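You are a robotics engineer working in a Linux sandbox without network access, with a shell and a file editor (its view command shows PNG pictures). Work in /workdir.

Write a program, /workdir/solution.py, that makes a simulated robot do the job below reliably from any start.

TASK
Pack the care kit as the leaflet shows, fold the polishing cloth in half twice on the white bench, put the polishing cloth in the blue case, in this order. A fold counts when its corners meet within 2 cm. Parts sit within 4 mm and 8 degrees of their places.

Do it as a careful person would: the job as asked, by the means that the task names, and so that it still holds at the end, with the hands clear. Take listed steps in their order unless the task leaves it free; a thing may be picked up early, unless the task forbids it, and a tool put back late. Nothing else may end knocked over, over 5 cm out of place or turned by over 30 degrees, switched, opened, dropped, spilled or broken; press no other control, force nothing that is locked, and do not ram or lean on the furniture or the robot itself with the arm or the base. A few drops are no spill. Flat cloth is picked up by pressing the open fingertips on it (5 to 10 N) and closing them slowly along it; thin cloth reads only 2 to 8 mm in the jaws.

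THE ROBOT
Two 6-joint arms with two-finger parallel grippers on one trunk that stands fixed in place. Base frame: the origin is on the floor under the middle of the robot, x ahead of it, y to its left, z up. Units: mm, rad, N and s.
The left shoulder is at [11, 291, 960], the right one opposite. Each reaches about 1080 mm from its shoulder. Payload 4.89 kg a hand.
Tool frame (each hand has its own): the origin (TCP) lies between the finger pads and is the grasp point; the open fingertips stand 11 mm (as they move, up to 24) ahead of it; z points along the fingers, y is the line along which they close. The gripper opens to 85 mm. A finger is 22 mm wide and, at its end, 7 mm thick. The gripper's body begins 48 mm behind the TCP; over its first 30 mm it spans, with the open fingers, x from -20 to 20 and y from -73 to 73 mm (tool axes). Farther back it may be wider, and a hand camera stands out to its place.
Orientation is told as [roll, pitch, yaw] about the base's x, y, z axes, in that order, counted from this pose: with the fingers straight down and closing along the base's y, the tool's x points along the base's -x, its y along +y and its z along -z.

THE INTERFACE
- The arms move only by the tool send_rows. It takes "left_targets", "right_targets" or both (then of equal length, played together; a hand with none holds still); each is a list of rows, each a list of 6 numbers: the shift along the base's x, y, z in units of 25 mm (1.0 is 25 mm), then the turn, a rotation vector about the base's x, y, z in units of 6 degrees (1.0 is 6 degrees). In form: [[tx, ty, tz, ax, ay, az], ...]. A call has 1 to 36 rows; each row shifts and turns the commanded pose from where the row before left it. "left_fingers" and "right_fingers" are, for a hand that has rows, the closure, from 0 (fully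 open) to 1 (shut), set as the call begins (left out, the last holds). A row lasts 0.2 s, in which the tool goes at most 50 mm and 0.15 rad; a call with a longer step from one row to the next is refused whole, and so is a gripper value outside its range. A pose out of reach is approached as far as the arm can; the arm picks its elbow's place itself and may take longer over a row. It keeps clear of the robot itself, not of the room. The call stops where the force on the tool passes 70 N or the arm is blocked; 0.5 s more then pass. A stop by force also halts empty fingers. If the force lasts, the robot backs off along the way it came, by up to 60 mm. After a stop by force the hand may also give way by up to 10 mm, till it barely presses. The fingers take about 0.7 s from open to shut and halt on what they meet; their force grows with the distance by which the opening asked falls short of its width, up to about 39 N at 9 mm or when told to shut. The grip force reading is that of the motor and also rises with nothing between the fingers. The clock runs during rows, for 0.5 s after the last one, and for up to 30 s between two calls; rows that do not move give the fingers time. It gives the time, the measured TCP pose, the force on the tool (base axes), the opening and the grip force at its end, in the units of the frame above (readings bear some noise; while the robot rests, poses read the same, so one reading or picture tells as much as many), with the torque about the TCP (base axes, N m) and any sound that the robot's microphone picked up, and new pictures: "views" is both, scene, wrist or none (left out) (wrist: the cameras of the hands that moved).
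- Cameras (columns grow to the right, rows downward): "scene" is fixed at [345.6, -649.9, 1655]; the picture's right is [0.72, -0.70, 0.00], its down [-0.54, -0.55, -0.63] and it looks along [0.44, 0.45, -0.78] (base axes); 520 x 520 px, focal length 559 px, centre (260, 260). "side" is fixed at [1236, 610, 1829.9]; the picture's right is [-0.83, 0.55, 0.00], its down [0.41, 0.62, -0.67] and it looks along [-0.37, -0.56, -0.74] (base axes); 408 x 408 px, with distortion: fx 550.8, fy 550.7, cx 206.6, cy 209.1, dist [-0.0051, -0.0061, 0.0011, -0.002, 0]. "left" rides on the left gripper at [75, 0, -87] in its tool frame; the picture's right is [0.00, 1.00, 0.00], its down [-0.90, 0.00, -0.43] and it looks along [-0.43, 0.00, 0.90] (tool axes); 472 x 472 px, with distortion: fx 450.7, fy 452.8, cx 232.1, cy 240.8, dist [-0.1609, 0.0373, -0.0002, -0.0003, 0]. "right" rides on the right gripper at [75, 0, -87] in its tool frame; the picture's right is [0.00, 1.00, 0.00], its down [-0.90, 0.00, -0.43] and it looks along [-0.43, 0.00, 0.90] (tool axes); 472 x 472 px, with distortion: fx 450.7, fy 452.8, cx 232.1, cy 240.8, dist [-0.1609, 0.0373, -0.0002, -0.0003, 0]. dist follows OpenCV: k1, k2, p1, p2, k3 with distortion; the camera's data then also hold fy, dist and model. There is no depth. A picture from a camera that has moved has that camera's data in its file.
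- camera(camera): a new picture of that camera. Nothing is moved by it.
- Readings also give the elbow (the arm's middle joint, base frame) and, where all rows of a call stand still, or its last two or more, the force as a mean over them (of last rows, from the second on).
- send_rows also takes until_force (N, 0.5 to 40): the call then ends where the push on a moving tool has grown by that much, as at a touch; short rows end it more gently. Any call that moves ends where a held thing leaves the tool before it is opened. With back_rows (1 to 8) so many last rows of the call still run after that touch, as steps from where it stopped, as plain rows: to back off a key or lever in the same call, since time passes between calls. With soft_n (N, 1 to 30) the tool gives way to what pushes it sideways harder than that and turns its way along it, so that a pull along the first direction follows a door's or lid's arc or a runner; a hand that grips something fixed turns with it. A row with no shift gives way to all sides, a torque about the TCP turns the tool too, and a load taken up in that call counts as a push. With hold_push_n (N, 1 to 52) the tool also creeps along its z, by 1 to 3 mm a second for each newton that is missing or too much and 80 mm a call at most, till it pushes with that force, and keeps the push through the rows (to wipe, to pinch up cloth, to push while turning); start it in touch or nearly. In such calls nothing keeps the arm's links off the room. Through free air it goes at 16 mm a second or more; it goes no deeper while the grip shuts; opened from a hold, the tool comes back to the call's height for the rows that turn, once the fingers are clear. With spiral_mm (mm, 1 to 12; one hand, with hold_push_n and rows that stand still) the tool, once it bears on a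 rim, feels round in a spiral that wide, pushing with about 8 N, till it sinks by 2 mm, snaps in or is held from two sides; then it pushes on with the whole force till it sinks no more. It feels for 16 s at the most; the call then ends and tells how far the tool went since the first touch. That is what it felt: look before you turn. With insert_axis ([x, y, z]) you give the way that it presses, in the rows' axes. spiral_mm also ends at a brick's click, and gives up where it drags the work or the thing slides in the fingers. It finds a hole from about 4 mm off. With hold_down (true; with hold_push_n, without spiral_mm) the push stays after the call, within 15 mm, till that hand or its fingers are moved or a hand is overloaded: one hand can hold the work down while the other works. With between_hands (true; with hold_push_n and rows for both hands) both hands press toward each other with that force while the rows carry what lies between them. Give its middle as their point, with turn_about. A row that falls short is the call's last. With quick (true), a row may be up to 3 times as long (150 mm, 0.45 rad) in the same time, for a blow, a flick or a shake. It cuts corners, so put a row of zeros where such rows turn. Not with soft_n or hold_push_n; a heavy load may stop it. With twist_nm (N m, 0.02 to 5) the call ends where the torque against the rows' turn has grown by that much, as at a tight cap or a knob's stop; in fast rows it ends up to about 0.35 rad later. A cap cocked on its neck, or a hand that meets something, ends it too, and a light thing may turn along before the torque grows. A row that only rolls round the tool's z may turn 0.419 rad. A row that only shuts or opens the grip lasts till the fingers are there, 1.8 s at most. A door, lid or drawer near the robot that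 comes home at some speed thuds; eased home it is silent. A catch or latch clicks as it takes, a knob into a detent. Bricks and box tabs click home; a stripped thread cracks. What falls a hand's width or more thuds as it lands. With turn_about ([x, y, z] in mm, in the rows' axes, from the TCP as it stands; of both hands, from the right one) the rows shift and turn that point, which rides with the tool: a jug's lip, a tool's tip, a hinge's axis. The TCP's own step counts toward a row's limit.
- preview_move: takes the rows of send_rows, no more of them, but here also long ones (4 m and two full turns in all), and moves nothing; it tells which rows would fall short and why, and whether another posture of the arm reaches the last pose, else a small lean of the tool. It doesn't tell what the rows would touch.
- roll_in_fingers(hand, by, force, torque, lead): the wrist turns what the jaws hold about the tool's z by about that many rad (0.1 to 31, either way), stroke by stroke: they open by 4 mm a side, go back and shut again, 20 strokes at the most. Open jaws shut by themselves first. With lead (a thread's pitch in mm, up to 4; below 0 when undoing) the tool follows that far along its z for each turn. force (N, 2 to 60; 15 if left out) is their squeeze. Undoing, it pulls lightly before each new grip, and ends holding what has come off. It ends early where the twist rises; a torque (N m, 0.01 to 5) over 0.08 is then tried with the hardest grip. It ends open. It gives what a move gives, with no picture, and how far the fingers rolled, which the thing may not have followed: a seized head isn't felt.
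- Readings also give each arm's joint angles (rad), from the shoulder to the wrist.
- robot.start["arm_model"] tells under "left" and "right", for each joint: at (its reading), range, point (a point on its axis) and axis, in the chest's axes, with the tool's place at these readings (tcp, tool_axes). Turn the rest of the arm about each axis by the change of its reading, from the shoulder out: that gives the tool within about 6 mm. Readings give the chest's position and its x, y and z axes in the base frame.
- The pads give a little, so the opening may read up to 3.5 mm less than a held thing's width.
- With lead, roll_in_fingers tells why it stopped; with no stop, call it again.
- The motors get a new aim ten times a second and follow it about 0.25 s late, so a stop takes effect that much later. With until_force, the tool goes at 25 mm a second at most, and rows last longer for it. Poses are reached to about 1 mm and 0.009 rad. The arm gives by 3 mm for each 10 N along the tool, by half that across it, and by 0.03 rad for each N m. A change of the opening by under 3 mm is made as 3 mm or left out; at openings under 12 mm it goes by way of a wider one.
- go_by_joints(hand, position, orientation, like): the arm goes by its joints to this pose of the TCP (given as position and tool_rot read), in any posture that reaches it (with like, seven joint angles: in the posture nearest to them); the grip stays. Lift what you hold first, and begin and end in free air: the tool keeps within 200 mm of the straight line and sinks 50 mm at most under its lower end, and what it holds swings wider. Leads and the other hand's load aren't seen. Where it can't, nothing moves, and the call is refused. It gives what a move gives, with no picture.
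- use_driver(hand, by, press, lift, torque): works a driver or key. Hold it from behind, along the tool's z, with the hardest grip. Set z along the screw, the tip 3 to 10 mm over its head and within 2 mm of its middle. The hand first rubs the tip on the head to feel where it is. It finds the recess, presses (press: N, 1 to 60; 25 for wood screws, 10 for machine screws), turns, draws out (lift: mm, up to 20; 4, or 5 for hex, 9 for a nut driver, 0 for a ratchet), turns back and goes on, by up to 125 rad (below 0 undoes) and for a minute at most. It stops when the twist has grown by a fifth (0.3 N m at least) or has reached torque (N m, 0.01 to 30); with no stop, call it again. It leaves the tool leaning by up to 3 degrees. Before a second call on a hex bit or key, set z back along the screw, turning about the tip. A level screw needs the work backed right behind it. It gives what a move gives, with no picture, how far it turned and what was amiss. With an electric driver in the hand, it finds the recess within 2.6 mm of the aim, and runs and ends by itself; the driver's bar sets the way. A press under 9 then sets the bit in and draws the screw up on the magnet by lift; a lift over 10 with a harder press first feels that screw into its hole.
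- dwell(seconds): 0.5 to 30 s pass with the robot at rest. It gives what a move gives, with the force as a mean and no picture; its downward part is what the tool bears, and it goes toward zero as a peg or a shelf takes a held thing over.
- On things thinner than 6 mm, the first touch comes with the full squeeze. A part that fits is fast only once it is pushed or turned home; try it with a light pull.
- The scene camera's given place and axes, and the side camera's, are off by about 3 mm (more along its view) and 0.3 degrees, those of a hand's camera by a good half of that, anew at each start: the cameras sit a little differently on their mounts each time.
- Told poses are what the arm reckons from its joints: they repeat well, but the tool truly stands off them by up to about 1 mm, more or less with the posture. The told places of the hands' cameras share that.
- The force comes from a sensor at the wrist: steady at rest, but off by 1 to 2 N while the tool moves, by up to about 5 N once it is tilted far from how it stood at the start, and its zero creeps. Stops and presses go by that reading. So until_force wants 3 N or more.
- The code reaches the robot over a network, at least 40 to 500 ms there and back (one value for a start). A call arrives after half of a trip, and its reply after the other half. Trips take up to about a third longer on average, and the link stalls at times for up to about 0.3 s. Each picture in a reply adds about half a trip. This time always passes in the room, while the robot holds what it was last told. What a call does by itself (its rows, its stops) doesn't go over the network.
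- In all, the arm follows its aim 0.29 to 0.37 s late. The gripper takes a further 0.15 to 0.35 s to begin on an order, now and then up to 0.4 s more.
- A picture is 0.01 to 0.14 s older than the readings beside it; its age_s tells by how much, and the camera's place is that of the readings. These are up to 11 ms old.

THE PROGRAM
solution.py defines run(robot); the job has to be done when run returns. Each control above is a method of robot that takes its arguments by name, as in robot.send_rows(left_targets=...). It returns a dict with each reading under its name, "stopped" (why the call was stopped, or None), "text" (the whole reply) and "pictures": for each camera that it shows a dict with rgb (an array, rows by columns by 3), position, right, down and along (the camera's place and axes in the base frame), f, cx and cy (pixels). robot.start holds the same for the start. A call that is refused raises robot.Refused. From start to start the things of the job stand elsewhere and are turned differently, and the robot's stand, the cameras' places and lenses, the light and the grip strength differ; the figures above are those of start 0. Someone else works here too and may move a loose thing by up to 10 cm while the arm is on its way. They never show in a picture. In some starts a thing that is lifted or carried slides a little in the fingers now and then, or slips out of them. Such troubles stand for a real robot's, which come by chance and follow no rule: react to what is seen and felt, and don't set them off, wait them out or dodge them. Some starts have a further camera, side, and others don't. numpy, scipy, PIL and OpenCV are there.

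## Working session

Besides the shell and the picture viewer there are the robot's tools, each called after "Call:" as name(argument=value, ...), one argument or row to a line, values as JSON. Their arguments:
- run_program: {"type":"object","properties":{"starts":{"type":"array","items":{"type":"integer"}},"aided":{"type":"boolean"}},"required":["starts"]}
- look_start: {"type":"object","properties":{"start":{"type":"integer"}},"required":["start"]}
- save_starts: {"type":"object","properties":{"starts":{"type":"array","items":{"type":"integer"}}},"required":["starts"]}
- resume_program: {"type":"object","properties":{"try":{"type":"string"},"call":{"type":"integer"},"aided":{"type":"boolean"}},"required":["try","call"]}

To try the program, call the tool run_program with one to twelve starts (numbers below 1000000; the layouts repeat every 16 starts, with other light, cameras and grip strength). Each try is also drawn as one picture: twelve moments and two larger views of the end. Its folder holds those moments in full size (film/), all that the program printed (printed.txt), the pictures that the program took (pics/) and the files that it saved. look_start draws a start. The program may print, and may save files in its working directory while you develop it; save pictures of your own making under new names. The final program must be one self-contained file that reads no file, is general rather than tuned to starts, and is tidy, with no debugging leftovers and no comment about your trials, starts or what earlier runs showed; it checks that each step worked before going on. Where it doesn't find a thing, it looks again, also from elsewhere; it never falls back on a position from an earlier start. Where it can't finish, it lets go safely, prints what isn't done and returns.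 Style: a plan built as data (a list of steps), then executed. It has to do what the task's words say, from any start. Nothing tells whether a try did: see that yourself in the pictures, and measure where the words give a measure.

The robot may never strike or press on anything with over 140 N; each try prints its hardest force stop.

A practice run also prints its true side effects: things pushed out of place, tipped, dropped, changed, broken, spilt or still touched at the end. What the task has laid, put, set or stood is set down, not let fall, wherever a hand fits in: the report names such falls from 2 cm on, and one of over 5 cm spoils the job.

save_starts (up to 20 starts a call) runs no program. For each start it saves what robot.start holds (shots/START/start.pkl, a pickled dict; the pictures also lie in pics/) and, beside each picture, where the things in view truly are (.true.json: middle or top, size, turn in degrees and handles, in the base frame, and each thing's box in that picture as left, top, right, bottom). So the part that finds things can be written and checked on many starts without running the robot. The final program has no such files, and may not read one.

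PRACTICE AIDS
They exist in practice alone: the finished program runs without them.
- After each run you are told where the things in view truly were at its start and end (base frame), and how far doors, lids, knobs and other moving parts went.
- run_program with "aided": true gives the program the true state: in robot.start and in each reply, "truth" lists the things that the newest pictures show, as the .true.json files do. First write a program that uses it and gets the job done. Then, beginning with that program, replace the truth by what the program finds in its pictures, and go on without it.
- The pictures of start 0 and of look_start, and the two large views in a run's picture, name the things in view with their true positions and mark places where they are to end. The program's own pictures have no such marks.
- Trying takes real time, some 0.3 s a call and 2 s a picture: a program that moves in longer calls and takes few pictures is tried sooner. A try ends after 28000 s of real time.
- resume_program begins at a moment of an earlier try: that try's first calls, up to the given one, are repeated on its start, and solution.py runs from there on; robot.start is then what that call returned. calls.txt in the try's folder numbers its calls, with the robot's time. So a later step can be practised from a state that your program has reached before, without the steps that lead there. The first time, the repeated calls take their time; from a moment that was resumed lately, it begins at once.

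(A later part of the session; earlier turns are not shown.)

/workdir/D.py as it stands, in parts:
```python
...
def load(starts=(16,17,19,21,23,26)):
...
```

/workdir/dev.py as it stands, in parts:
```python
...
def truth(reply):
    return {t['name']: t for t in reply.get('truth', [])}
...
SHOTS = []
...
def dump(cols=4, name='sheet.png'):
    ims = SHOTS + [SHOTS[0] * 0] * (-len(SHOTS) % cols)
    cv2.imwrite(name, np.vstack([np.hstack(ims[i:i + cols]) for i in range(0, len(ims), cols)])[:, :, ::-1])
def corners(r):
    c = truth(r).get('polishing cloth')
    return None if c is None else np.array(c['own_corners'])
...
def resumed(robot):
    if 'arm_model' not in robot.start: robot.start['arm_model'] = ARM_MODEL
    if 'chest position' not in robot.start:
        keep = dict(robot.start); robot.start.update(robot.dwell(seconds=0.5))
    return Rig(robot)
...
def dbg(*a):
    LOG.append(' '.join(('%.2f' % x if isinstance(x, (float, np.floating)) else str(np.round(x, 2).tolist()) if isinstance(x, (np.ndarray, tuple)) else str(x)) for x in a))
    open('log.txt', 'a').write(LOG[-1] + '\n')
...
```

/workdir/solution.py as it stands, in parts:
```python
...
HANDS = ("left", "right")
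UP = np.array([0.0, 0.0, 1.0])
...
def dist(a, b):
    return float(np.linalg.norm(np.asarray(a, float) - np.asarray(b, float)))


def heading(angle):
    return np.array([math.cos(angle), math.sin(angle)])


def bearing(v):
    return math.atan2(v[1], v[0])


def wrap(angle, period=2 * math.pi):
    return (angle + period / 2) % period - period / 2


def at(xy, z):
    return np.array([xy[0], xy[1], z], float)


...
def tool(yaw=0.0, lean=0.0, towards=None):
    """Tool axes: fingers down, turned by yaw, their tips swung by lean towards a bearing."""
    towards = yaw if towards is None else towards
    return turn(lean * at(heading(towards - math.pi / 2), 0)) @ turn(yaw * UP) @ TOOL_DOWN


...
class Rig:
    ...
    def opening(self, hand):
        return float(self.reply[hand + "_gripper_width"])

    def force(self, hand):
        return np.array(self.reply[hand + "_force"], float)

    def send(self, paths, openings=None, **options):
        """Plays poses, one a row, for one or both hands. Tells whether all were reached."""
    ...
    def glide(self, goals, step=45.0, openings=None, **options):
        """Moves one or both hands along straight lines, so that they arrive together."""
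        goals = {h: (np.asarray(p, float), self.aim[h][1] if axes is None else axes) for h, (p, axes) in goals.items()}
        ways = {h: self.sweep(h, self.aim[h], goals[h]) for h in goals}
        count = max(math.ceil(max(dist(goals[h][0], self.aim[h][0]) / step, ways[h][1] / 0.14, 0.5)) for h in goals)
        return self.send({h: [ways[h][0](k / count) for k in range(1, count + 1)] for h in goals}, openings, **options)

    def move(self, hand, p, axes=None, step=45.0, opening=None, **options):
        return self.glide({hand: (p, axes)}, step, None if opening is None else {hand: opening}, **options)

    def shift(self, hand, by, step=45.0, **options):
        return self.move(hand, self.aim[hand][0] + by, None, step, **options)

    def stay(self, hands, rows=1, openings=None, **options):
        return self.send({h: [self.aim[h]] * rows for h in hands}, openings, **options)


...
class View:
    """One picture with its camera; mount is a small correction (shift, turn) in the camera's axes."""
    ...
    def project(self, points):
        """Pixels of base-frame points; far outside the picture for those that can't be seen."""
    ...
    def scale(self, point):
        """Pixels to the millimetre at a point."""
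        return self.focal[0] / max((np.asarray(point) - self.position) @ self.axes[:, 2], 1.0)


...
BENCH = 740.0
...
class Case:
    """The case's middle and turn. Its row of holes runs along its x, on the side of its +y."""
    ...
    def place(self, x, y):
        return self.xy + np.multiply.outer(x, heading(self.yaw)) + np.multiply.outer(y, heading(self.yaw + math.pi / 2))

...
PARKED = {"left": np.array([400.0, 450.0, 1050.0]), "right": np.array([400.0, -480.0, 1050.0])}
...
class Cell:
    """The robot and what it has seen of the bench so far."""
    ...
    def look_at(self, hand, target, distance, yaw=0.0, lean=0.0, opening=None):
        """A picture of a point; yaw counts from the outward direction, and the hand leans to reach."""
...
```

View /workdir/runs/018_start22/sheet.png

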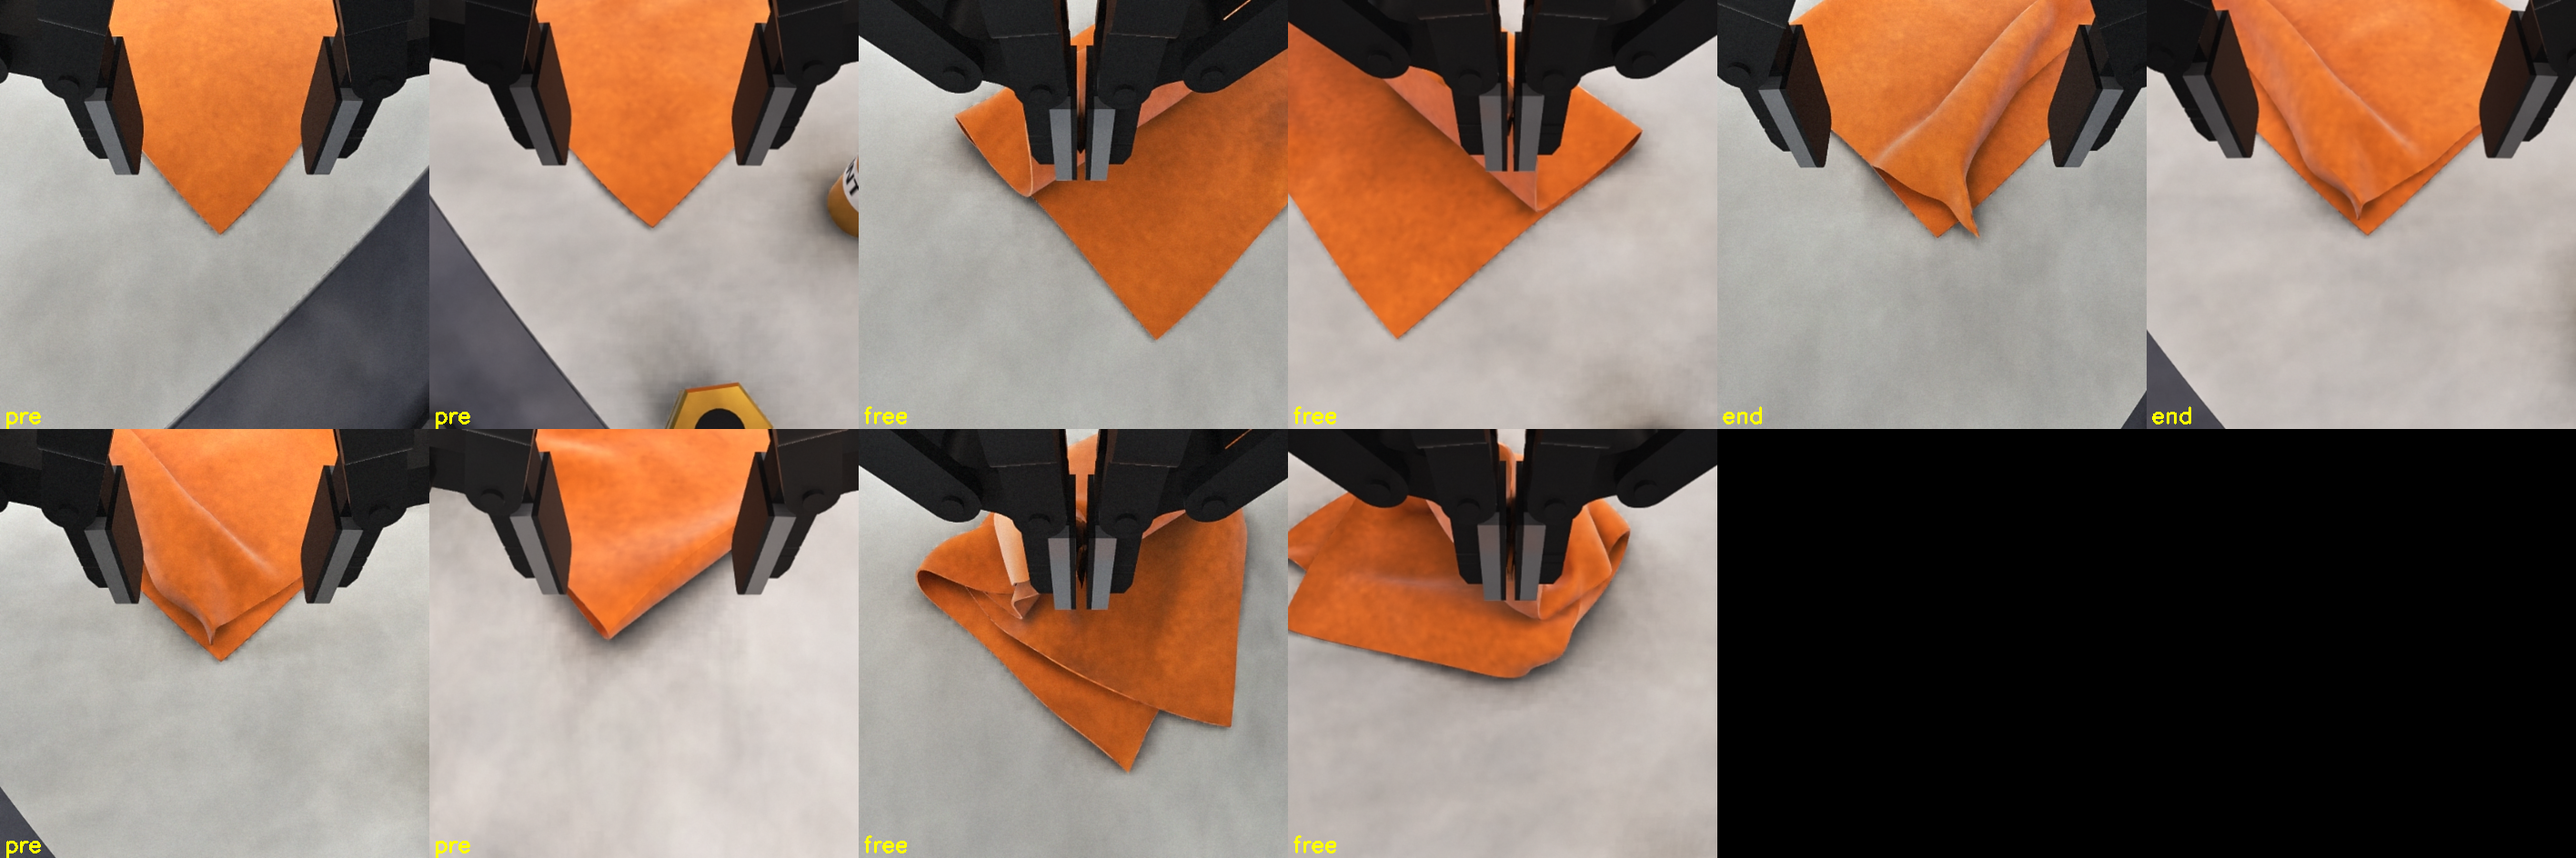

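View /workdir/runs/018_start22/film.png

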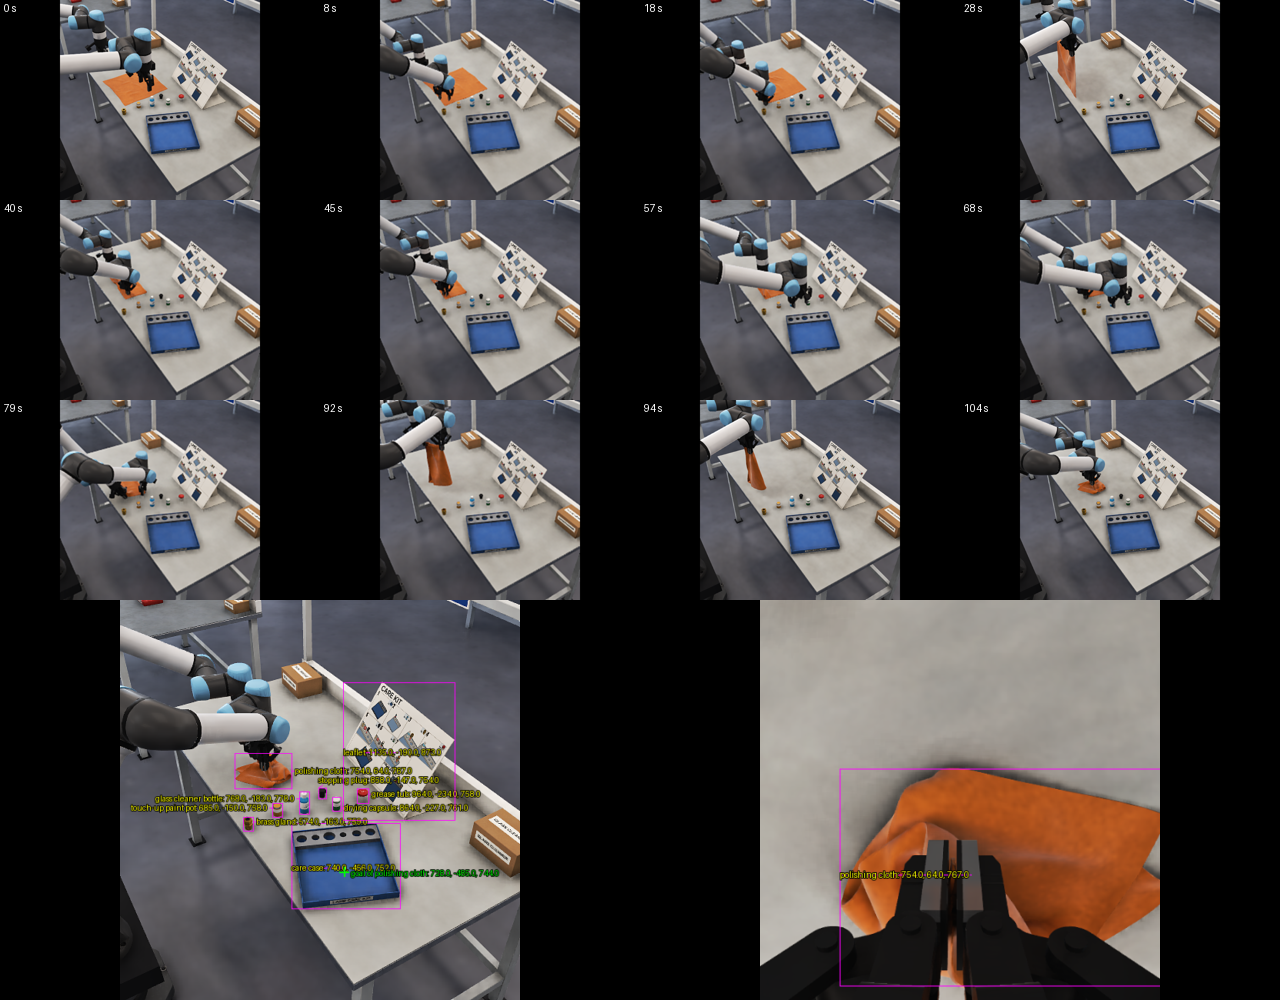

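```bash
cd /workdir; for d in runs/018_*; do echo == $d; cat $d/printed.txt | head -20; done; cat runs/018_start16/calls.txt | tr '\n' ';' | sed 's/ s send_rows//g'; ls runs/018_start22/pics runs/018_start22/film
```

```text
== runs/018_start16
== runs/018_start18
Traceback (most recent call last):
  File "solution.py", line 1220, in run
    T, u = fold(cell, hold, np.array([x0, 130]), 0.0, variant)
           ~~~~^^^^^^^^^^^^^^^^^^^^^^^^^^^^^^^^^^^^^^^^^^^^^^^
  File "solution.py", line 1206, in fold
    u = bearing(T['left'] - T['right']) - np.pi / 2; dbg('span', dist(T['left'], T['right']), 2 * W + 14)
                ~~~~~~~~~~^~~~~~~~~~~~
TypeError: unsupported operand type(s) for -: 'NoneType' and 'float'
== runs/018_start20
Traceback (most recent call last):
  File "solution.py", line 1226, in run
    T, u = fold(cell, hold, np.array([x0, 60]), 0.0, variant, 0.5)
           ~~~~^^^^^^^^^^^^^^^^^^^^^^^^^^^^^^^^^^^^^^^^^^^^^^^^^^^
  File "solution.py", line 1206, in fold
    u = bearing(T['left'] - T['right']) - np.pi / 2; dbg('span', dist(T['left'], T['right']), 2 * W + 14)
                ~~~~~~~~~~^~~~~~~~~~~~
TypeError: unsupported operand type(s) for -: 'float' and 'NoneType'
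== runs/018_start22
Traceback (most recent call last):
  File "solution.py", line 1226, in run
    T, u = fold(cell, hold, np.array([x0, 60]), 0.0, variant, 0.5)
           ~~~~^^^^^^^^^^^^^^^^^^^^^^^^^^^^^^^^^^^^^^^^^^^^^^^^^^^
  File "solution.py", line 1206, in fold
    u = bearing(T['left'] - T['right']) - np.pi / 2; dbg('span', dist(T['left'], T['right']), 2 * W + 14)
                ~~~~~~~~~~^~~~~~~~~~~~
TypeError: unsupported operand type(s) for -: 'float' and 'NoneType'
== runs/018_start23
Traceback (most recent call last):
  File "solution.py", line 1226, in run
    T, u = fold(cell, hold, np.array([x0, 60]), 0.0, variant, 0.5)
           ~~~~^^^^^^^^^^^^^^^^^^^^^^^^^^^^^^^^^^^^^^^^^^^^^^^^^^^
  File "solution.py", line 1206, in fold
    u = bearing(T['left'] - T['right']) - np.pi / 2; dbg('span', dist(T['left'], T['right']), 2 * W + 14)
                ~~~~~~~~~~^~~~~~~~~~~~
TypeError: unsupported operand type(s) for -: 'NoneType' and 'float'
== runs/018_start26
Traceback (most recent call last):
  File "solution.py", line 1226, in run
    T, u = fold(cell, hold, np.array([x0, 60]), 0.0, variant, 0.5)
           ~~~~^^^^^^^^^^^^^^^^^^^^^^^^^^^^^^^^^^^^^^^^^^^^^^^^^^^
  File "solution.py", line 1206, in fold
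    u = bearing(T['left'] - T['right']) - np.pi / 2; dbg('span', dist(T['left'], T['right']), 2 * W + 14)
                ~~~~~~~~~~^~~~~~~~~~~~
TypeError: unsupported operand type(s) for -: 'NoneType' and 'NoneType'
1 2.5;2 2.6 s camera;3 5.9;4 7.1;5 8.0;6 9.1;7 10.6;8 11.9;9 13.5;10 14.9;11 17.4;12 19.7;13 21.1;14 22.5;15 23.9;16 24.0 s camera;17 25.4;18 28.3;19 29.9;20 31.4;21 32.3;22 33.4;23 35.5;24 37.2;25 39.2;26 40.7;27 42.5;28 43.4;29 44.5;30 46.1;31 48.7;32 51.8;33 53.0;34 53.9;35 55.4;36 56.8;37 60.9;38 62.5;39 65.9;40 67.9;41 68.8;42 70.3;43 72.5;44 79.0;45 80.3;46 82.9;47 84.8;48 86.5;49 88.2;50 90.0;51 90.1 s camera;52 91.5;53 94.4;54 95.9;55 97.5;56 98.4;57 99.5;58 101.6;59 103.3;60 105.3;61 106.8;62 108.5;63 109.5;64 110.6;65 112.3;66 115.0;67 116.3;68 117.3;69 118.3;70 121.6;71 122.7;72 123.6;73 125.2;74 126.5;75 129.0;76 130.4;77 133.7;78 133.8 s camera;79 134.0 s camera;80 139.8;81 141.3;82 145.9;83 147.4;84 149.3;85 150.9;86 152.6;87 153.6;88 154.9;89 157.1;90 158.0;91 159.0;runs/018_start22/film:
00_0s.png
01_8s.png
02_18s.png
03_28s.png
04_40s.png
05_45s.png
06_57s.png
07_68s.png
08_79s.png
09_92s.png
10_94s.png
11_104s.png

runs/018_start22/pics:
000_left.json
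000_left.png
000_right.json
000_right.png
000_scene.json
000_scene.png
000_side.json
000_side.png
002_scene.json
002_scene.png
005_left.json
005_left.png
007_right.json
007_right.png
019_scene.json
019_scene.png
025_left.json
025_left.png
026_right.json
026_right.png
034_left.json
034_left.png
035_right.json
035_right.png
042_left.json
042_left.png
051_right.json
051_right.png
064_scene.json
064_scene.png
070_left.json
070_left.png
071_right.json
071_right.png
```

```bash
cd /workdir; cat src/d_pack.py; cat mk.sh last.sh L.py
```

```text
# ---------------------------------------------------------------- what the robot knows

PACKER = "right"
TRAVEL = BENCH + 135
PARKED = {"left": np.array([400.0, 450.0, 1050.0]), "right": np.array([400.0, -480.0, 1050.0])}
LOOKOUTS = [(380, -430, 0.12), (360, -130, 0.12), (640, -110, 0.05), (660, -400, 0.0)]
FURTHER_LOOKOUTS = [(330, -280, -0.1), (520, -640, 0.0), (560, -260, 0.2), (480, 80, 0.05)]


class Cell:
    """The robot and what it has seen of the bench so far."""

    def __init__(self, robot):
        self.rig = Rig(robot)
        self.white = {}
        self.mount = {hand: np.zeros(6) for hand in HANDS}
        self.case = None
        self.parts = {}
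        self.packed = []

    def look(self, camera):
        if camera in HANDS:
            self.rig.stay([camera], views="wrist")
            picture = self.rig.reply["pictures"][camera]
        else:
            picture = self.rig.robot.camera(camera=camera)["pictures"][camera]
        white = self.white.setdefault(camera, bench_colour(picture))
        view = View(picture, white, self.mount.get(camera, np.zeros(6)))
        if camera in HANDS:
            view.hide_fingers(*self.rig.pose(camera), self.rig.opening(camera))
        return view

    def travel(self, hand, p, axes, opening=None):
        """Goes to a pose over the top of everything on the bench."""
        rig = self.rig
        if rig.aim[hand][0][2] < TRAVEL - 1:
            rig.move(hand, at(rig.aim[hand][0], TRAVEL))
        arrived = rig.move(hand, at(p, max(p[2], TRAVEL)), axes, opening=opening)
        return arrived and (p[2] >= TRAVEL or rig.move(hand, p, axes))

    def look_at(self, hand, target, distance, yaw=0.0, lean=0.0, opening=None):
        """A picture of a point; yaw counts from the outward direction, and the hand leans to reach."""
        reach = self.rig.reach[hand]
        for more in np.arange(0, 0.9, 0.1):
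            p, axes = aimed(target, distance + 100 * more, reach.outward(target) + yaw, lean + more)
            if min(reach.slack(p, axes), reach.slack(at(p, max(p[2], TRAVEL)), axes)) > 0:
                break
            yaw *= 0.8
        self.travel(hand, p, axes, opening)
        return self.look(hand)

    def ground(self, xy):
        """The height of what lies under points: the bench, or the case's floor, insert or rim."""
        local = self.case.local(xy)
        outside = (np.abs(local) - CASE_HALF).max(-1)
        return np.select([outside > 0, outside > -5, local[..., 1] > INSERT_FROM], [BENCH, CASE_RIM, INSERT_TOP], CASE_FLOOR)

    def seat(self, part):
        return Sighting(at(self.case.hole(part), CASE_FLOOR), turn(self.case.yaw * UP))

    def others(self, part):
        return [(other, self.seat(other) if other in self.packed else self.parts[other])
                for other in KIT if other is not part and (other in self.packed or other in self.parts)]

    def empty_holes(self):
        return [part for part in KIT if part not in self.packed]


def hide_part(view, part, sighting):
    for z0, r0, z1, r1, _, _ in part.bands:
        view.hide(sighting.foot + np.vstack([ring(r0 + 1, z0), ring(r1 + 1, z1)]) @ sighting.axes.T, 1)


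def best_sighting(cell, views, part):
    """The place of a loose part on which the pictures agree best; None if they don't show it."""
    best = Sighting(None, None, 0.5)
    for view in views:
        for found in upright_sightings(view, part):
            if cell.ground(found.foot) > BENCH and part.colours == ["black"] and found.score < 0.75:
                continue
            elsewhere = [fit_part(other, part, found, 8.0, 4.0).score for other in views
                         if other is not view and other.shows(found.foot + UP * part.height / 2)]
            found.score = 0.6 * found.score + 0.4 * max(elsewhere, default=0.5)
            best = max(best, found, key=lambda sighting: sighting.score)
    return best if best.foot is not None else None


def survey(cell, wanted):
    """Looks over the bench for the case and the loose parts, from more places if one is missing."""
    views = []
    for lookouts in (LOOKOUTS, FURTHER_LOOKOUTS):
        for x, y, lean in lookouts:
            cell.travel(PACKER, np.array([x, y, BENCH + 360.0]), tool(0, lean), MAX_OPENING)
            views.append(cell.look(PACKER))
        case = find_case(views)
        if case is None:
            continue
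        if cell.case is None or dist(case.xy, cell.case.xy) > 12 or abs(wrap(case.yaw - cell.case.yaw)) > 0.08:
            cell.case = case
        found = {part: best_sighting(cell, views, part) for part in cell.empty_holes()}
        cell.parts = {part: sighting for part, sighting in found.items() if sighting}
        if all(part in cell.parts for part in wanted):
            break
    if cell.case is None:
        raise Trouble("the blue case was not found")


def calibrate(cell):
    """Looks at the row of holes from all round, for its exact place and for the camera's mount."""
    for _ in range(3):
        middle = at(cell.case.place(0, HOLE_ROW), INSERT_TOP)
        views = [cell.look_at(PACKER, middle, distance, yaw, lean) for yaw, distance, lean in
                 ((-1.5, 300, -0.1), (-1.5, 215, 0), (0, 215, 0), (1.5, 215, 0), (1.5, 300, -0.1))]
        result = calibrate_mount(views, cell.case)
        if result:
            cell.mount[PACKER], cell.case = result
            return
        survey(cell, [])
    raise Trouble("the holes of the case were not found")


def follow_case(cell):
    """Finds the case anew, near where it was."""
    for yaw in (0.0, 0.9, -0.9):
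        rough = find_case([cell.look_at(PACKER, at(cell.case.xy, BENCH), 480, yaw, -0.2)])
        if rough is None:
            continue
        holes = cell.empty_holes() or KIT
        view = cell.look_at(PACKER, at(rough.hole(holes[len(holes) // 2]), INSERT_TOP), 260, yaw, -0.2)
        case, support = fit_case(view, rough, holes)
        if support > 0.5:
            cell.case = case
            return
    raise Trouble("the blue case was lost from sight")


# ---------------------------------------------------------------- holding a part

@dataclass
class Grip:
    """A held part's foot and axes in the tool frame."""
    foot: np.ndarray
    axes: np.ndarray

    @classmethod
    def between(cls, pose, sighting):
        return cls(pose[1].T @ (sighting.foot - pose[0]), pose[1].T @ sighting.axes)

    def part_at(self, pose):
        return Sighting(pose[0] + pose[1] @ self.foot, pose[1] @ self.axes)

    def tool_for(self, sighting):
        axes = sighting.axes @ self.axes.T
        return sighting.foot - axes @ self.foot, axes


@lru_cache
def hand_points(opening):
    """Points on the fingers, the gripper's body and its camera, in the tool frame."""
    def box(*spans):
        return np.stack(np.meshgrid(*[np.linspace(a, b, n) for a, b, n in spans]), -1).reshape(-1, 3)

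    inner, tip = opening / 2, tip_ahead(opening)
    finger = np.vstack([box((-11, 11, 5), (inner, inner + 8, 2), (tip - 36, tip, 5)),
                        box((-16, 16, 5), (inner + 3, inner + 26, 4), (-48, tip - 40, 3))])
    return np.vstack([finger, finger * [1, -1, 1], box((-36, 36, 7), (-36, 36, 7), (-110, -50, 2)),
                      box((-20, 20, 4), (-73, 73, 13), (-78, -48, 2)), box((40, 102, 6), (-26, 26, 5), (-115, -66, 3)),
                      box((-72, -40, 3), (-16, 16, 3), (-115, -70, 2))])


def clearance(cell, part, points):
    """The least gap between points and the bench, the case and the other parts."""
    local = cell.case.local(points)
    outside = (np.abs(local) - CASE_HALF).max(-1)
    z = points[:, 2]
    gaps = [z - BENCH + 4, np.maximum(np.abs(outside + 2.5) - 2.5, z - CASE_RIM + 2), np.maximum(outside, z - CASE_FLOOR + 4),
            np.maximum(np.maximum(outside, INSERT_FROM - local[:, 1]), z - INSERT_TOP + 2)]
    for other, sighting in cell.others(part):
        own = (points - sighting.foot) @ sighting.axes
        gaps.append(np.maximum(np.hypot(own[:, 0], own[:, 1]) - other.radius,
                               np.abs(own[:, 2] - other.height / 2) - other.height / 2))
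    return float(np.min(gaps))


def pose_cost(cell, part, pose, opening):
    """How awkward a pose of the packing hand is; infinite if out of reach or too close to something."""
    reach, (p, axes) = cell.rig.reach[PACKER], pose
    if min(reach.slack(p, axes), reach.slack(at(p, TRAVEL + 20), axes)) < 0:
        return math.inf
    gap = clearance(cell, part, p + hand_points(opening) @ axes.T)
    return math.inf if gap < 1.5 else 12 / gap + 0.25 * reach.joints(p, axes)[2] ** 2


def grasp_pose(part, sighting, yaw, lean):
    """The tool around an upright part, the lower edge of its fingertips at the part's grasp height."""
    axes = tool(yaw, lean)
    height = part.tips + 11 * abs(math.sin(lean)) + 8 * math.cos(lean)
    return sighting.foot + UP * height - axes[:, 2] * (tip_ahead(part.width) - 8), axes


def turned_seats(cell, part):
    """The ways in which a part may sit in its hole, each with a price for straying from the leaflet."""
    seat = cell.seat(part)
    if part.hexagonal:
        turns = [(k * math.pi / 3, 0.0) for k in range(6)]
    elif part.symmetry == 1:
        turns = [(0.0, 0.0), (math.pi, 20.0)]
    else:
        turns = [(k * math.pi / 12, 0.0) for k in range(24)]
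    return [(Sighting(seat.foot, turn(angle * UP) @ seat.axes), price) for angle, price in turns]


def best_placing(cell, part, grip, goals):
    """The cost and the goal of the easiest way to set a held part down."""
    return min(((price + pose_cost(cell, part, grip.tool_for(goal), part.width + 8), goal) for goal, price in goals),
               key=lambda option: option[0])


def plan_grasp(cell, part, sighting, goals):
    """The yaw, lean and opening with which to take an upright part to one of the goals; None if none will do."""
    yaws = sighting.yaw + (np.arange(6) * math.pi / 3 + math.pi / 6 if part.hexagonal else np.arange(24) * math.pi / 12)
    for lean in (0.0, 0.12, 0.24, 0.36, 0.5):
        options = []
        for yaw in yaws:
            pose = grasp_pose(part, sighting, yaw, lean)
            cost, opening = min((pose_cost(cell, part, pose, part.width + spare) + price, part.width + spare)
                                for spare, price in ((18, 0.0), (10, 1.0)))
            if cost < math.inf:
                options.append((cost + best_placing(cell, part, Grip.between(pose, sighting), goals)[0], yaw, lean, opening))
        if options and min(options)[0] < math.inf:
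            return min(options)[1:]
    return None


def approach_part(cell, part):
    """A close look at a loose part and its neighbours; searches for it if it is no longer there."""
    for attempt in range(4):
        if part in cell.parts:
            guess = cell.parts[part]
            view = cell.look_at(PACKER, guess.foot + UP * 15, 240, 0.0, 0.05, MAX_OPENING)
            close = refine_part(view, part, guess, 25.0)
            if close.score > 0.5:
                for other in cell.empty_holes():
                    near = [found for found in upright_sightings(view, other) if found.score > 0.65]
                    if near:
                        cell.parts[other] = max(near, key=lambda found: found.score)
                cell.parts[part] = close
                return close
            del cell.parts[part]
            if attempt == 0:
                found = best_sighting(cell, [cell.look_at(PACKER, guess.foot, 420, yaw, 0.1) for yaw in (-0.4, 0.4)], part)
                if found:
                    cell.parts[part] = found
                    continue
        survey(cell, [part])
    raise Trouble(f"the {part.name} was not found")


def take(cell, part, sighting, yaw, lean, opening):
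    """Closes the fingers on an upright part. Gives the grip, or None if the part was not where it had been."""
    rig = cell.rig
    rise = UP * (part.height - part.tips + 14)
    p, axes = grasp_pose(part, sighting, yaw, lean)
    cell.travel(PACKER, p + rise, axes, opening)
    close = refine_part(cell.look(PACKER), part, sighting, 6.0)
    dbg('pre', close.foot - sighting.foot, close.score, np.degrees(wrap(close.yaw - sighting.yaw, math.pi / 3)))
    if close.score < 0.45 or dist(close.foot, sighting.foot) > 5:
        return None
    if part.hexagonal:
        yaw += wrap(close.yaw - sighting.yaw, math.pi / 3)
    p, axes = grasp_pose(part, close, yaw, lean)
    rig.move(PACKER, p + rise * 0.8, axes)
    if not rig.move(PACKER, p, axes, 5.0, until_force=6.0):
        rig.shift(PACKER, rise)
        return None
    last = fit_part(cell.look(PACKER), part, close, 5.0)
    dbg('at', last.foot - close.foot, last.score, rig.pose(PACKER)[0] - p)
    if last.score < 0.4 or dist(last.foot, close.foot) > 3:
        return None
    rig.stay([PACKER], 1, {PACKER: 0.0})
    dbg('width', rig.opening(PACKER) - part.width, rig.reply['right_gripper_force'], rig.force(PACKER))
    if not -4.5 < rig.opening(PACKER) - part.width < 1.5:
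        rig.stay([PACKER], 1, {PACKER: opening})
        return None
    grip = Grip.between(rig.pose(PACKER), Sighting((last.foot + close.foot) / 2, close.axes))
    grip.foot[1] = 0.0
    return grip


def holds(cell, part):
    return cell.rig.opening(PACKER) > part.width - 8


def carry(cell, part, grip, goal, above):
    """Takes a held part, no higher than needed, to a height above a goal. Tells whether it is still held."""
    rig = cell.rig
    start, end = rig.aim[PACKER], grip.tool_for(goal)
    body = np.vstack([hand_points(part.width), grip.foot + ring(part.radius + 4, 0, 12) @ grip.axes.T])
    offset = start[0][2] - grip.part_at(start).foot[2]
    for level in np.arange(CASE_RIM + 14, BENCH + 130, 8.0):
        ends = (at(start[0], level + offset), start[1]), (at(end[0], level + offset), end[1])
        way = rig.sweep(PACKER, *ends)[0]
        if all(clearance(cell, part, p + body @ axes.T) > 11 for p, axes in map(way, np.linspace(0, 1, 40))):
            break
    for p, axes in (*ends, (end[0] + UP * above, end[1])):
        rig.move(PACKER, p, axes, 30.0)
        if rig.reply['stopped']: dbg('carry', rig.reply['stopped'], rig.opening(PACKER))
        if not holds(cell, part):
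            return False
    return True


def steer(cell, grip, foot):
    """Brings the foot of a held part to a point, trimming off what the arm falls short by."""
    rig = cell.rig
    for _ in range(2):
        error = foot - grip.part_at(rig.pose(PACKER)).foot
        if np.hypot(*error[:2]) < 0.6 and abs(error[2]) < 1.5:
            break
        rig.shift(PACKER, error, 15.0)


def review_grip(cell, part, grip):
    """Looks at the held part, which may have slid down in the fingers. Gives the grip and the picture."""
    view = cell.look(PACKER)
    pose = cell.rig.pose(PACKER)
    held = grip.part_at(pose)
    fits = [fit_part(view, part, Sighting(held.foot - UP * drop, held.axes), 4.0, 3.0) for drop in np.arange(-4, 26)]
    seen = max(fits, key=lambda fit: fit.score - 0.1 * dist(fit.foot[:2], held.foot[:2]))
    dbg('held', seen.foot - held.foot, seen.score)
    if seen.score > 0.35 and abs(seen.foot[2] - held.foot[2]) > 1.5:
        grip = Grip.between(pose, Sighting(at(held.foot, seen.foot[2]), held.axes))
    for other, sighting in cell.others(part) + [(part, grip.part_at(pose))]:
        hide_part(view, other, sighting)
    return grip, view


def insert(cell, part, grip):
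    """Takes a held part to its hole and lowers it in. Tells whether it stands on the case's floor."""
    rig = cell.rig
    depth = lambda: grip.part_at(rig.pose(PACKER)).foot[2] - CASE_FLOOR
    for attempt in range(4):
        cost, goal = best_placing(cell, part, grip, turned_seats(cell, part))
        if cost == math.inf or not carry(cell, part, grip, goal, INSERT_TOP - CASE_FLOOR + 28):
            return False
        grip, view = review_grip(cell, part, grip)
        dev_held(cell, part, grip, view)
        case, support = fit_case(view, cell.case, cell.empty_holes(), (4.0, 2.0))
        dbg('hole', case.hole(part) - cell.case.hole(part), support)
        if support > 0.3 or attempt > 1:
            steer(cell, grip, at(case.hole(part) if support > 0.3 else goal.foot, INSERT_TOP + 4))
            rig.shift(PACKER, -UP * (depth() + 2), 2.5, until_force=4.0)
            dbg('down', depth(), bool(rig.reply['stopped']), rig.force(PACKER))
            if depth() > 3:
                grip, _ = review_grip(cell, part, grip)
            if depth() > 6:
                rig.stay([PACKER], 4, hold_push_n=8.0, spiral_mm=4.0, insert_axis=[0, 0, -1])
                dbg('spiral', depth())
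            if depth() <= 6 or not holds(cell, part):
                return holds(cell, part)
            rig.shift(PACKER, UP * 25, 12.0)
        follow_case(cell)
    return False


def release(cell, part):
    rig = cell.rig
    rig.stay([PACKER], 1, {PACKER: part.width + 8})
    rig.shift(PACKER, UP * (part.height - part.tips + 12), 12.0)


def seated(cell, part, view):
    seat = cell.seat(part)
    seen = refine_part(view, part.sunk, seat, 6.0)
    dbg('seated', seen.foot - seat.foot, seen.score, np.degrees(wrap(seen.yaw - seat.yaw, math.pi / 3)))
    return seen.score > 0.4 and dist(seen.foot, seat.foot) < 3.5


def pack(cell, part):
    """Puts one part into its hole and checks that it sits there."""
    for _ in range(6):
        sighting = approach_part(cell, part)
        plan = plan_grasp(cell, part, sighting, turned_seats(cell, part))
        dbg(part.name, sighting.foot, sighting.score, plan)
        if plan is None:
            raise Trouble("no grasp")
        grip = take(cell, part, sighting, *plan)
        if grip is None:
            continue
        if not insert(cell, part, grip):
            dbg('LOST', cell.rig.reply['stopped']); dev_truth(cell, part)
            continue
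        release(cell, part)
        if seated(cell, part, cell.look(PACKER)) or True:
            cell.packed.append(part)
            return
    raise Trouble(f"the {part.name} is not in its hole")
#!/bin/bash
cat src/[a-e]_*.py dev.py $1 > solution.py; python3 -m py_compile solution.py; date
#!/bin/bash
d=$(ls -d runs/*_start${1:-*} | tail -1); cp $d/${2:-sheet.png} v/a.png; echo $d
import glob as _g
for _f in sorted(_g.glob('/workdir/src/[a-z]_*.py')): exec(compile(open(_f).read(), _f, 'exec'))
import pickle, glob, json, sys, time
from sheet import sheet
```

```bash
cd /workdir; python - <<'E'
import json,glob,numpy as np
for s in range(16):
    T={}
    for f in glob.glob(f'shots/{s}/**/*.true.json',recursive=True):
        d=json.load(open(f))
        for t in (d if isinstance(d,list) else d.get('things',d.get('truth',[]))): T[t['name']]=t
    c=T['polishing cloth'];cc=T['care case'];lf=T.get('leaflet')
    print(s,'edge',T['white bench']['top'][0]-352, 'benchy',T['white bench']['top'][1],T['white bench'].get('size'),'cloth',np.array(c['own_corners'])[:,:2].astype(int).tolist(),'case',cc['centre'][:2],cc['yaw'],'leaf',lf and lf['centre'][:2])
print(T.keys()); print(c)
E
```

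```text
0 edge 555.0 benchy -50.0 [1490.0, 704.0] cloth [[606, 265], [640, -77], [980, -50], [947, 291]] case [815.0, -401.0] -85.0 leaf None
1 edge 455.0 benchy 0.0 [1490.0, 704.0] cloth [[504, 276], [526, -67], [867, -51], [845, 292]] case [697.0, -424.0] -22.0 leaf None
2 edge 455.0 benchy 0.0 [1490.0, 704.0] cloth [[532, 362], [471, 24], [806, -43], [867, 295]] case [700.0, -385.0] 85.0 leaf None
3 edge 405.0 benchy 100.0 [1490.0, 704.0] cloth [[446, 458], [446, 115], [787, 107], [788, 451]] case [620.0, -248.0] -96.0 leaf [982.0, 39.0]
4 edge 555.0 benchy -50.0 [1490.0, 704.0] cloth [[569, 254], [618, -86], [957, -44], [908, 296]] case [771.0, -457.0] -157.0 leaf None
5 edge 505.0 benchy 100.0 [1490.0, 704.0] cloth [[524, 407], [585, 69], [922, 122], [862, 460]] case [730.0, -358.0] 28.0 leaf None
6 edge 555.0 benchy -50.0 [1490.0, 704.0] cloth [[591, 247], [612, -96], [953, -82], [933, 261]] case [740.0, -456.0] -23.0 leaf None
7 edge 455.0 benchy -100.0 [1490.0, 704.0] cloth [[459, 209], [491, -132], [832, -107], [800, 235]] case [656.0, -445.0] 1.0 leaf None
8 edge 555.0 benchy 0.0 [1490.0, 704.0] cloth [[628, 385], [581, 45], [918, -8], [965, 332]] case [772.0, -370.0] 0.0 leaf None
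9 edge 605.0 benchy -50.0 [1490.0, 704.0] cloth [[658, 285], [660, -56], [995, -70], [1000, 274]] case [794.0, -437.0] -25.0 leaf None
10 edge 555.0 benchy -50.0 [1490.0, 704.0] cloth [[604, 226], [626, -117], [967, -101], [945, 242]] case [787.0, -443.0] -58.0 leaf None
11 edge 555.0 benchy -50.0 [1490.0, 704.0] cloth [[604, 226], [626, -117], [967, -101], [945, 241]] case [760.0, -412.0] -90.0 leaf None
12 edge 555.0 benchy -50.0 [1490.0, 704.0] cloth [[571, 279], [597, -63], [938, -44], [912, 298]] case [750.0, -397.0] -104.0 leaf None
13 edge 605.0 benchy -50.0 [1490.0, 704.0] cloth [[646, 279], [670, -64], [1011, -47], [987, 295]] case [845.0, -394.0] 13.0 leaf None
14 edge 505.0 benchy 50.0 [1490.0, 704.0] cloth [[564, 331], [584, -11], [925, 2], [905, 344]] case [728.0, -372.0] -16.0 leaf None
15 edge 405.0 benchy -50.0 [1490.0, 704.0] cloth [[460, 236], [494, -105], [835, -78], [801, 264]] case [654.0, -444.0] 87.0 leaf None
dict_keys(['care case', 'glass cleaner bottle', 'brass gland', 'grease tub', 'stopping plug', 'drying capsule', 'touch-up paint pot', 'polishing cloth', 'white bench', 'blue case'])
{'name': 'polishing cloth', 'centre': [652.0, 76.0, 741.0], 'corners': [[835.0, -78.0, 741.0], [801.0, 264.0, 741.0], [460.0, 236.0, 741.0], [494.0, -105.0, 741.0]], 'top_z': 743.0, 'own_corners': [[460.0, 236.0, 741.0], [494.0, -105.0, 741.0], [835.0, -78.0, 741.0], [801.0, 264.0, 741.0]], 'lies_open': 1.0, 'box': [11, 19, 396, 360]}
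```

```bash
cd /workdir; cat > x_common.py <<'E'
def C3(rig, tag, fresh=True):
    r = rig.robot.camera(camera='scene') if fresh else rig.reply
    c = corners(r)
    if c is None: dbg(tag, None); return
    dbg(tag, str(c.astype(int).tolist()), 'd01 %.0f d23 %.0f d03 %.0f d12 %.0f all %.0f open %.2f top %d t%.0f' % (dist(c[0], c[1]), dist(c[2], c[3]), dist(c[0], c[3]), dist(c[1], c[2]), max(dist(a, b) for a in c for b in c), truth(r)['polishing cloth']['lies_open'], truth(r)['polishing cloth']['top_z'], rig.reply['time_s'])); return c
def keep(im, tag):
    im = cv2.resize(np.ascontiguousarray(im), (472, 472)); cv2.putText(im, tag, (5, 465), 0, 0.8, (255, 255, 0), 2); SHOTS.append(im); dump(4)
def look(cell, h, tag=''):
    v = cell.look(h); keep(cell.rig.reply['pictures'][h]['rgb'][::-1, ::-1], tag); return v
def zoom(cell, p, tag, cam='scene', half=260):
    pic = cell.rig.robot.camera(camera=cam)['pictures'][cam]; v = View(pic)
    u, w = v.project(np.array(p, float)); s = half * v.scale(np.array(p, float))
    M = np.array([[236 / s, 0, 236 - u * 236 / s], [0, 236 / s, 236 - w * 236 / s]])
    keep(cv2.warpAffine(pic['rgb'], M, (472, 472), flags=cv2.INTER_CUBIC), tag)
def top(cell, h, xy, tag, d=400):
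    v = cell.look_at(h, at(xy, BENCH), d, 0, -0.25, 85); keep(cell.rig.reply['pictures'][h]['rgb'][::-1, ::-1], tag); C3(cell.rig, tag, False); return v
E
cat > e15.py <<'E'
exec(COMMON)
S = {'left': 1, 'right': -1}
def bar(hands, c, phi, W, z, roll=0.0):
    out = {}
    for h in hands:
        R = tool(phi + (np.pi if h == 'left' else 0), roll, phi + np.pi / 2)
        out[h] = (at(c + S[h] * W * heading(phi), BENCH + z) - 24 * R[:, 2], R)
    return out
def play(rig, hands, keys, step=15):
    paths = {h: [] for h in hands}
    for a, b in zip(keys, keys[1:]):
        a, b = np.array(a, float), np.array(b, float)
        n = max(1, math.ceil(max(np.linalg.norm((b - a)[[0, 1, 4]]) / step, abs(b[2] - a[2]) / 0.08, abs(b[5] - a[5]) / 0.1)))
        for k in range(1, n + 1):
            q = a + (b - a) * k / n
            for h, pose in bar(hands, q[:2], *q[2:]).items(): paths[h].append(pose)
    ok = rig.send(paths)
    if not ok: dbg('SHORT', rig.reply['stopped'], keys[-1], rig.reply['text'][:300])
    return ok
def pinch(cell, hands, c, phi, W, w):
    rig = cell.rig
    rig.glide(bar(hands, c, phi, W, 130), openings={h: w for h in hands})
    rig.glide(bar(hands, c, phi, W, 30)); rig.glide(bar(hands, c, phi, W, 2), 10)
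    rig.stay(hands, 4, hold_push_n=7)
    for k in [x for x in (44, 34, 24, 14) if x < w - 5] + [0]:
        rig.stay(hands, 3 if k else 5, {h: k for h in hands}, hold_push_n=7)
        dbg('  close', k, rig.reply['stopped'], *[(rig.opening(h), rig.reply[h + '_gripper_force'], rig.pose(h)[0][2], rig.force(h)[2]) for h in hands])
def fold(cell, hands, c, phi, W, w, phi1, c1, side, roll, L=171):
    """c1: where the fold edge ends; side: +1 the hands go toward phi1+90"""
    rig = cell.rig
    pinch(cell, hands, c, phi, W, w); C3(rig, 'shut')
    d = side * heading(phi1 + np.pi / 2); W1 = max(W - 2, 0); hang = c1 - 215 * d
    K = lambda c, phi, z, r=0.0: (*c, phi, W1, z, -side * r)
    play(rig, hands, [(*c, phi, W, 0, 0), K(c, phi, 20), K(c, phi, L + 15)]); C3(rig, 'lift'); zoom(cell, at(c, 830), 'lift')
    play(rig, hands, [K(c, phi, L + 15), K(hang, phi1, L + 15)]); C3(rig, 'hang'); dbg('w', *[rig.opening(h) for h in hands])
    play(rig, hands, [K(hang, phi1, L + 15), K(hang + 10 * d, phi1, L - 5), K(hang + 60 * d, phi1, L - 35), K(hang + 135 * d, phi1, 70, roll / 2), K(hang + 195 * d, phi1, 25, roll), K(c1, phi1, 6 + 14 * roll, roll)], 12)
    C3(rig, 'laid')
    rig.stay(hands, 4, {h: 22 for h in hands})
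    rig.glide({h: (rig.aim[h][0] - 35 * rig.aim[h][1][:, 2], None) for h in hands}, 8)
    rig.glide({h: (at(rig.aim[h][0], 900), None) for h in hands})
    return c1 - 85 * d
def run(robot):
    resumed(robot); cell = Cell(robot); rig = cell.rig
    rig.glide({h: (PARKED[h], tool()) for h in HANDS})
    r = robot.camera(camera='scene'); T0 = truth(r); C = corners(r)[:, :2]; edge = T0['white bench']['top'][0] - 352
    cc = T0['care case']; case = Case(np.array(cc['centre'][:2]), np.radians(cc['yaw']))
    w, roll, one = {815: (40, 0.0, 0), 700: (40, 0.5, 0), 771: (30, 0.5, 1), 740: (52, 0.5, 0), 656: (30, 0.0, 0), 787: (52, 0.0, 1), 750: (40, 0.5, 1)}[int(cc['centre'][0])]; dbg('variant', w, roll, one)
    l, r = (C[0] + C[3]) / 2, (C[1] + C[2]) / 2
    phi1 = np.radians(60); mid = np.array([edge + 185, max(70, C[:, 1].mean() - 30)])
    fold(cell, HANDS, (l + r) / 2, bearing(l - r), dist(l, r) / 2 - 14, w, phi1, mid + 85 * heading(phi1 + np.pi / 2), 1, roll)
    rig.move('left', PARKED['left'], tool()); top(cell, 'right', mid, 'fold1'); C = corners(rig.reply)[:, :2]
    o = C.mean(0); phi = bearing(C[0] + C[3] - C[1] - C[2]) + np.pi / 2
    hands = ['right'] if one else HANDS
    c1 = np.array([edge + 60, mid[1] - 20])
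    sq = fold(cell, hands, o + 82 * heading(phi), phi, 0 if one else 68, w, np.pi / 2, c1, 1, roll)
    rig.move('left', PARKED['left'], tool()); top(cell, 'right', sq, 'fold2', 300); C = corners(rig.reply)[:, :2]
    h = 'right'
    p = C.mean(0) + [-145, 82]
    pinch(cell, [h], p, np.pi / 2, 0, 52)
    K = lambda c, phi, z, r=0.0: (*c, phi, 0, z, r)
    play(rig, [h], [K(p, np.pi / 2, 0), K(p + [20, 0], np.pi / 2, 40), K(p + [100, 0], np.pi / 2, 200)]); C3(rig, 'up'); zoom(cell, at(p + [100, 0], 850), 'up')
    m = case.place(0, -31); a = np.pi / 2 + wrap(case.yaw - np.pi / 2, np.pi / 2); d = heading(a + np.pi / 2)
    play(rig, [h], [K(p + [100, 0], np.pi / 2, 200), K(m - 100 * d, a, 200)], 25)
    play(rig, [h], [K(m - 100 * d, a, 200), K(m - 95 * d, a, 165), K(m - 55 * d, a, 130), K(m + 15 * d, a, 70), K(m + 55 * d, a, 30), K(m + 65 * d, a, 14)], 12)
    rig.stay([h], 4, {h: 26}); rig.shift(h, UP * 40, 8); top(cell, h, m, 'case', 300)
E
cat > mk.sh <<'E'
#!/bin/bash
(cat src/[a-e]_*.py dev.py x_common.py; grep -v '^exec(COMMON)' $1) > solution.py; python3 -m py_compile solution.py; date
E
./mk.sh e15.py
```

```text
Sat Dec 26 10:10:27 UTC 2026
```

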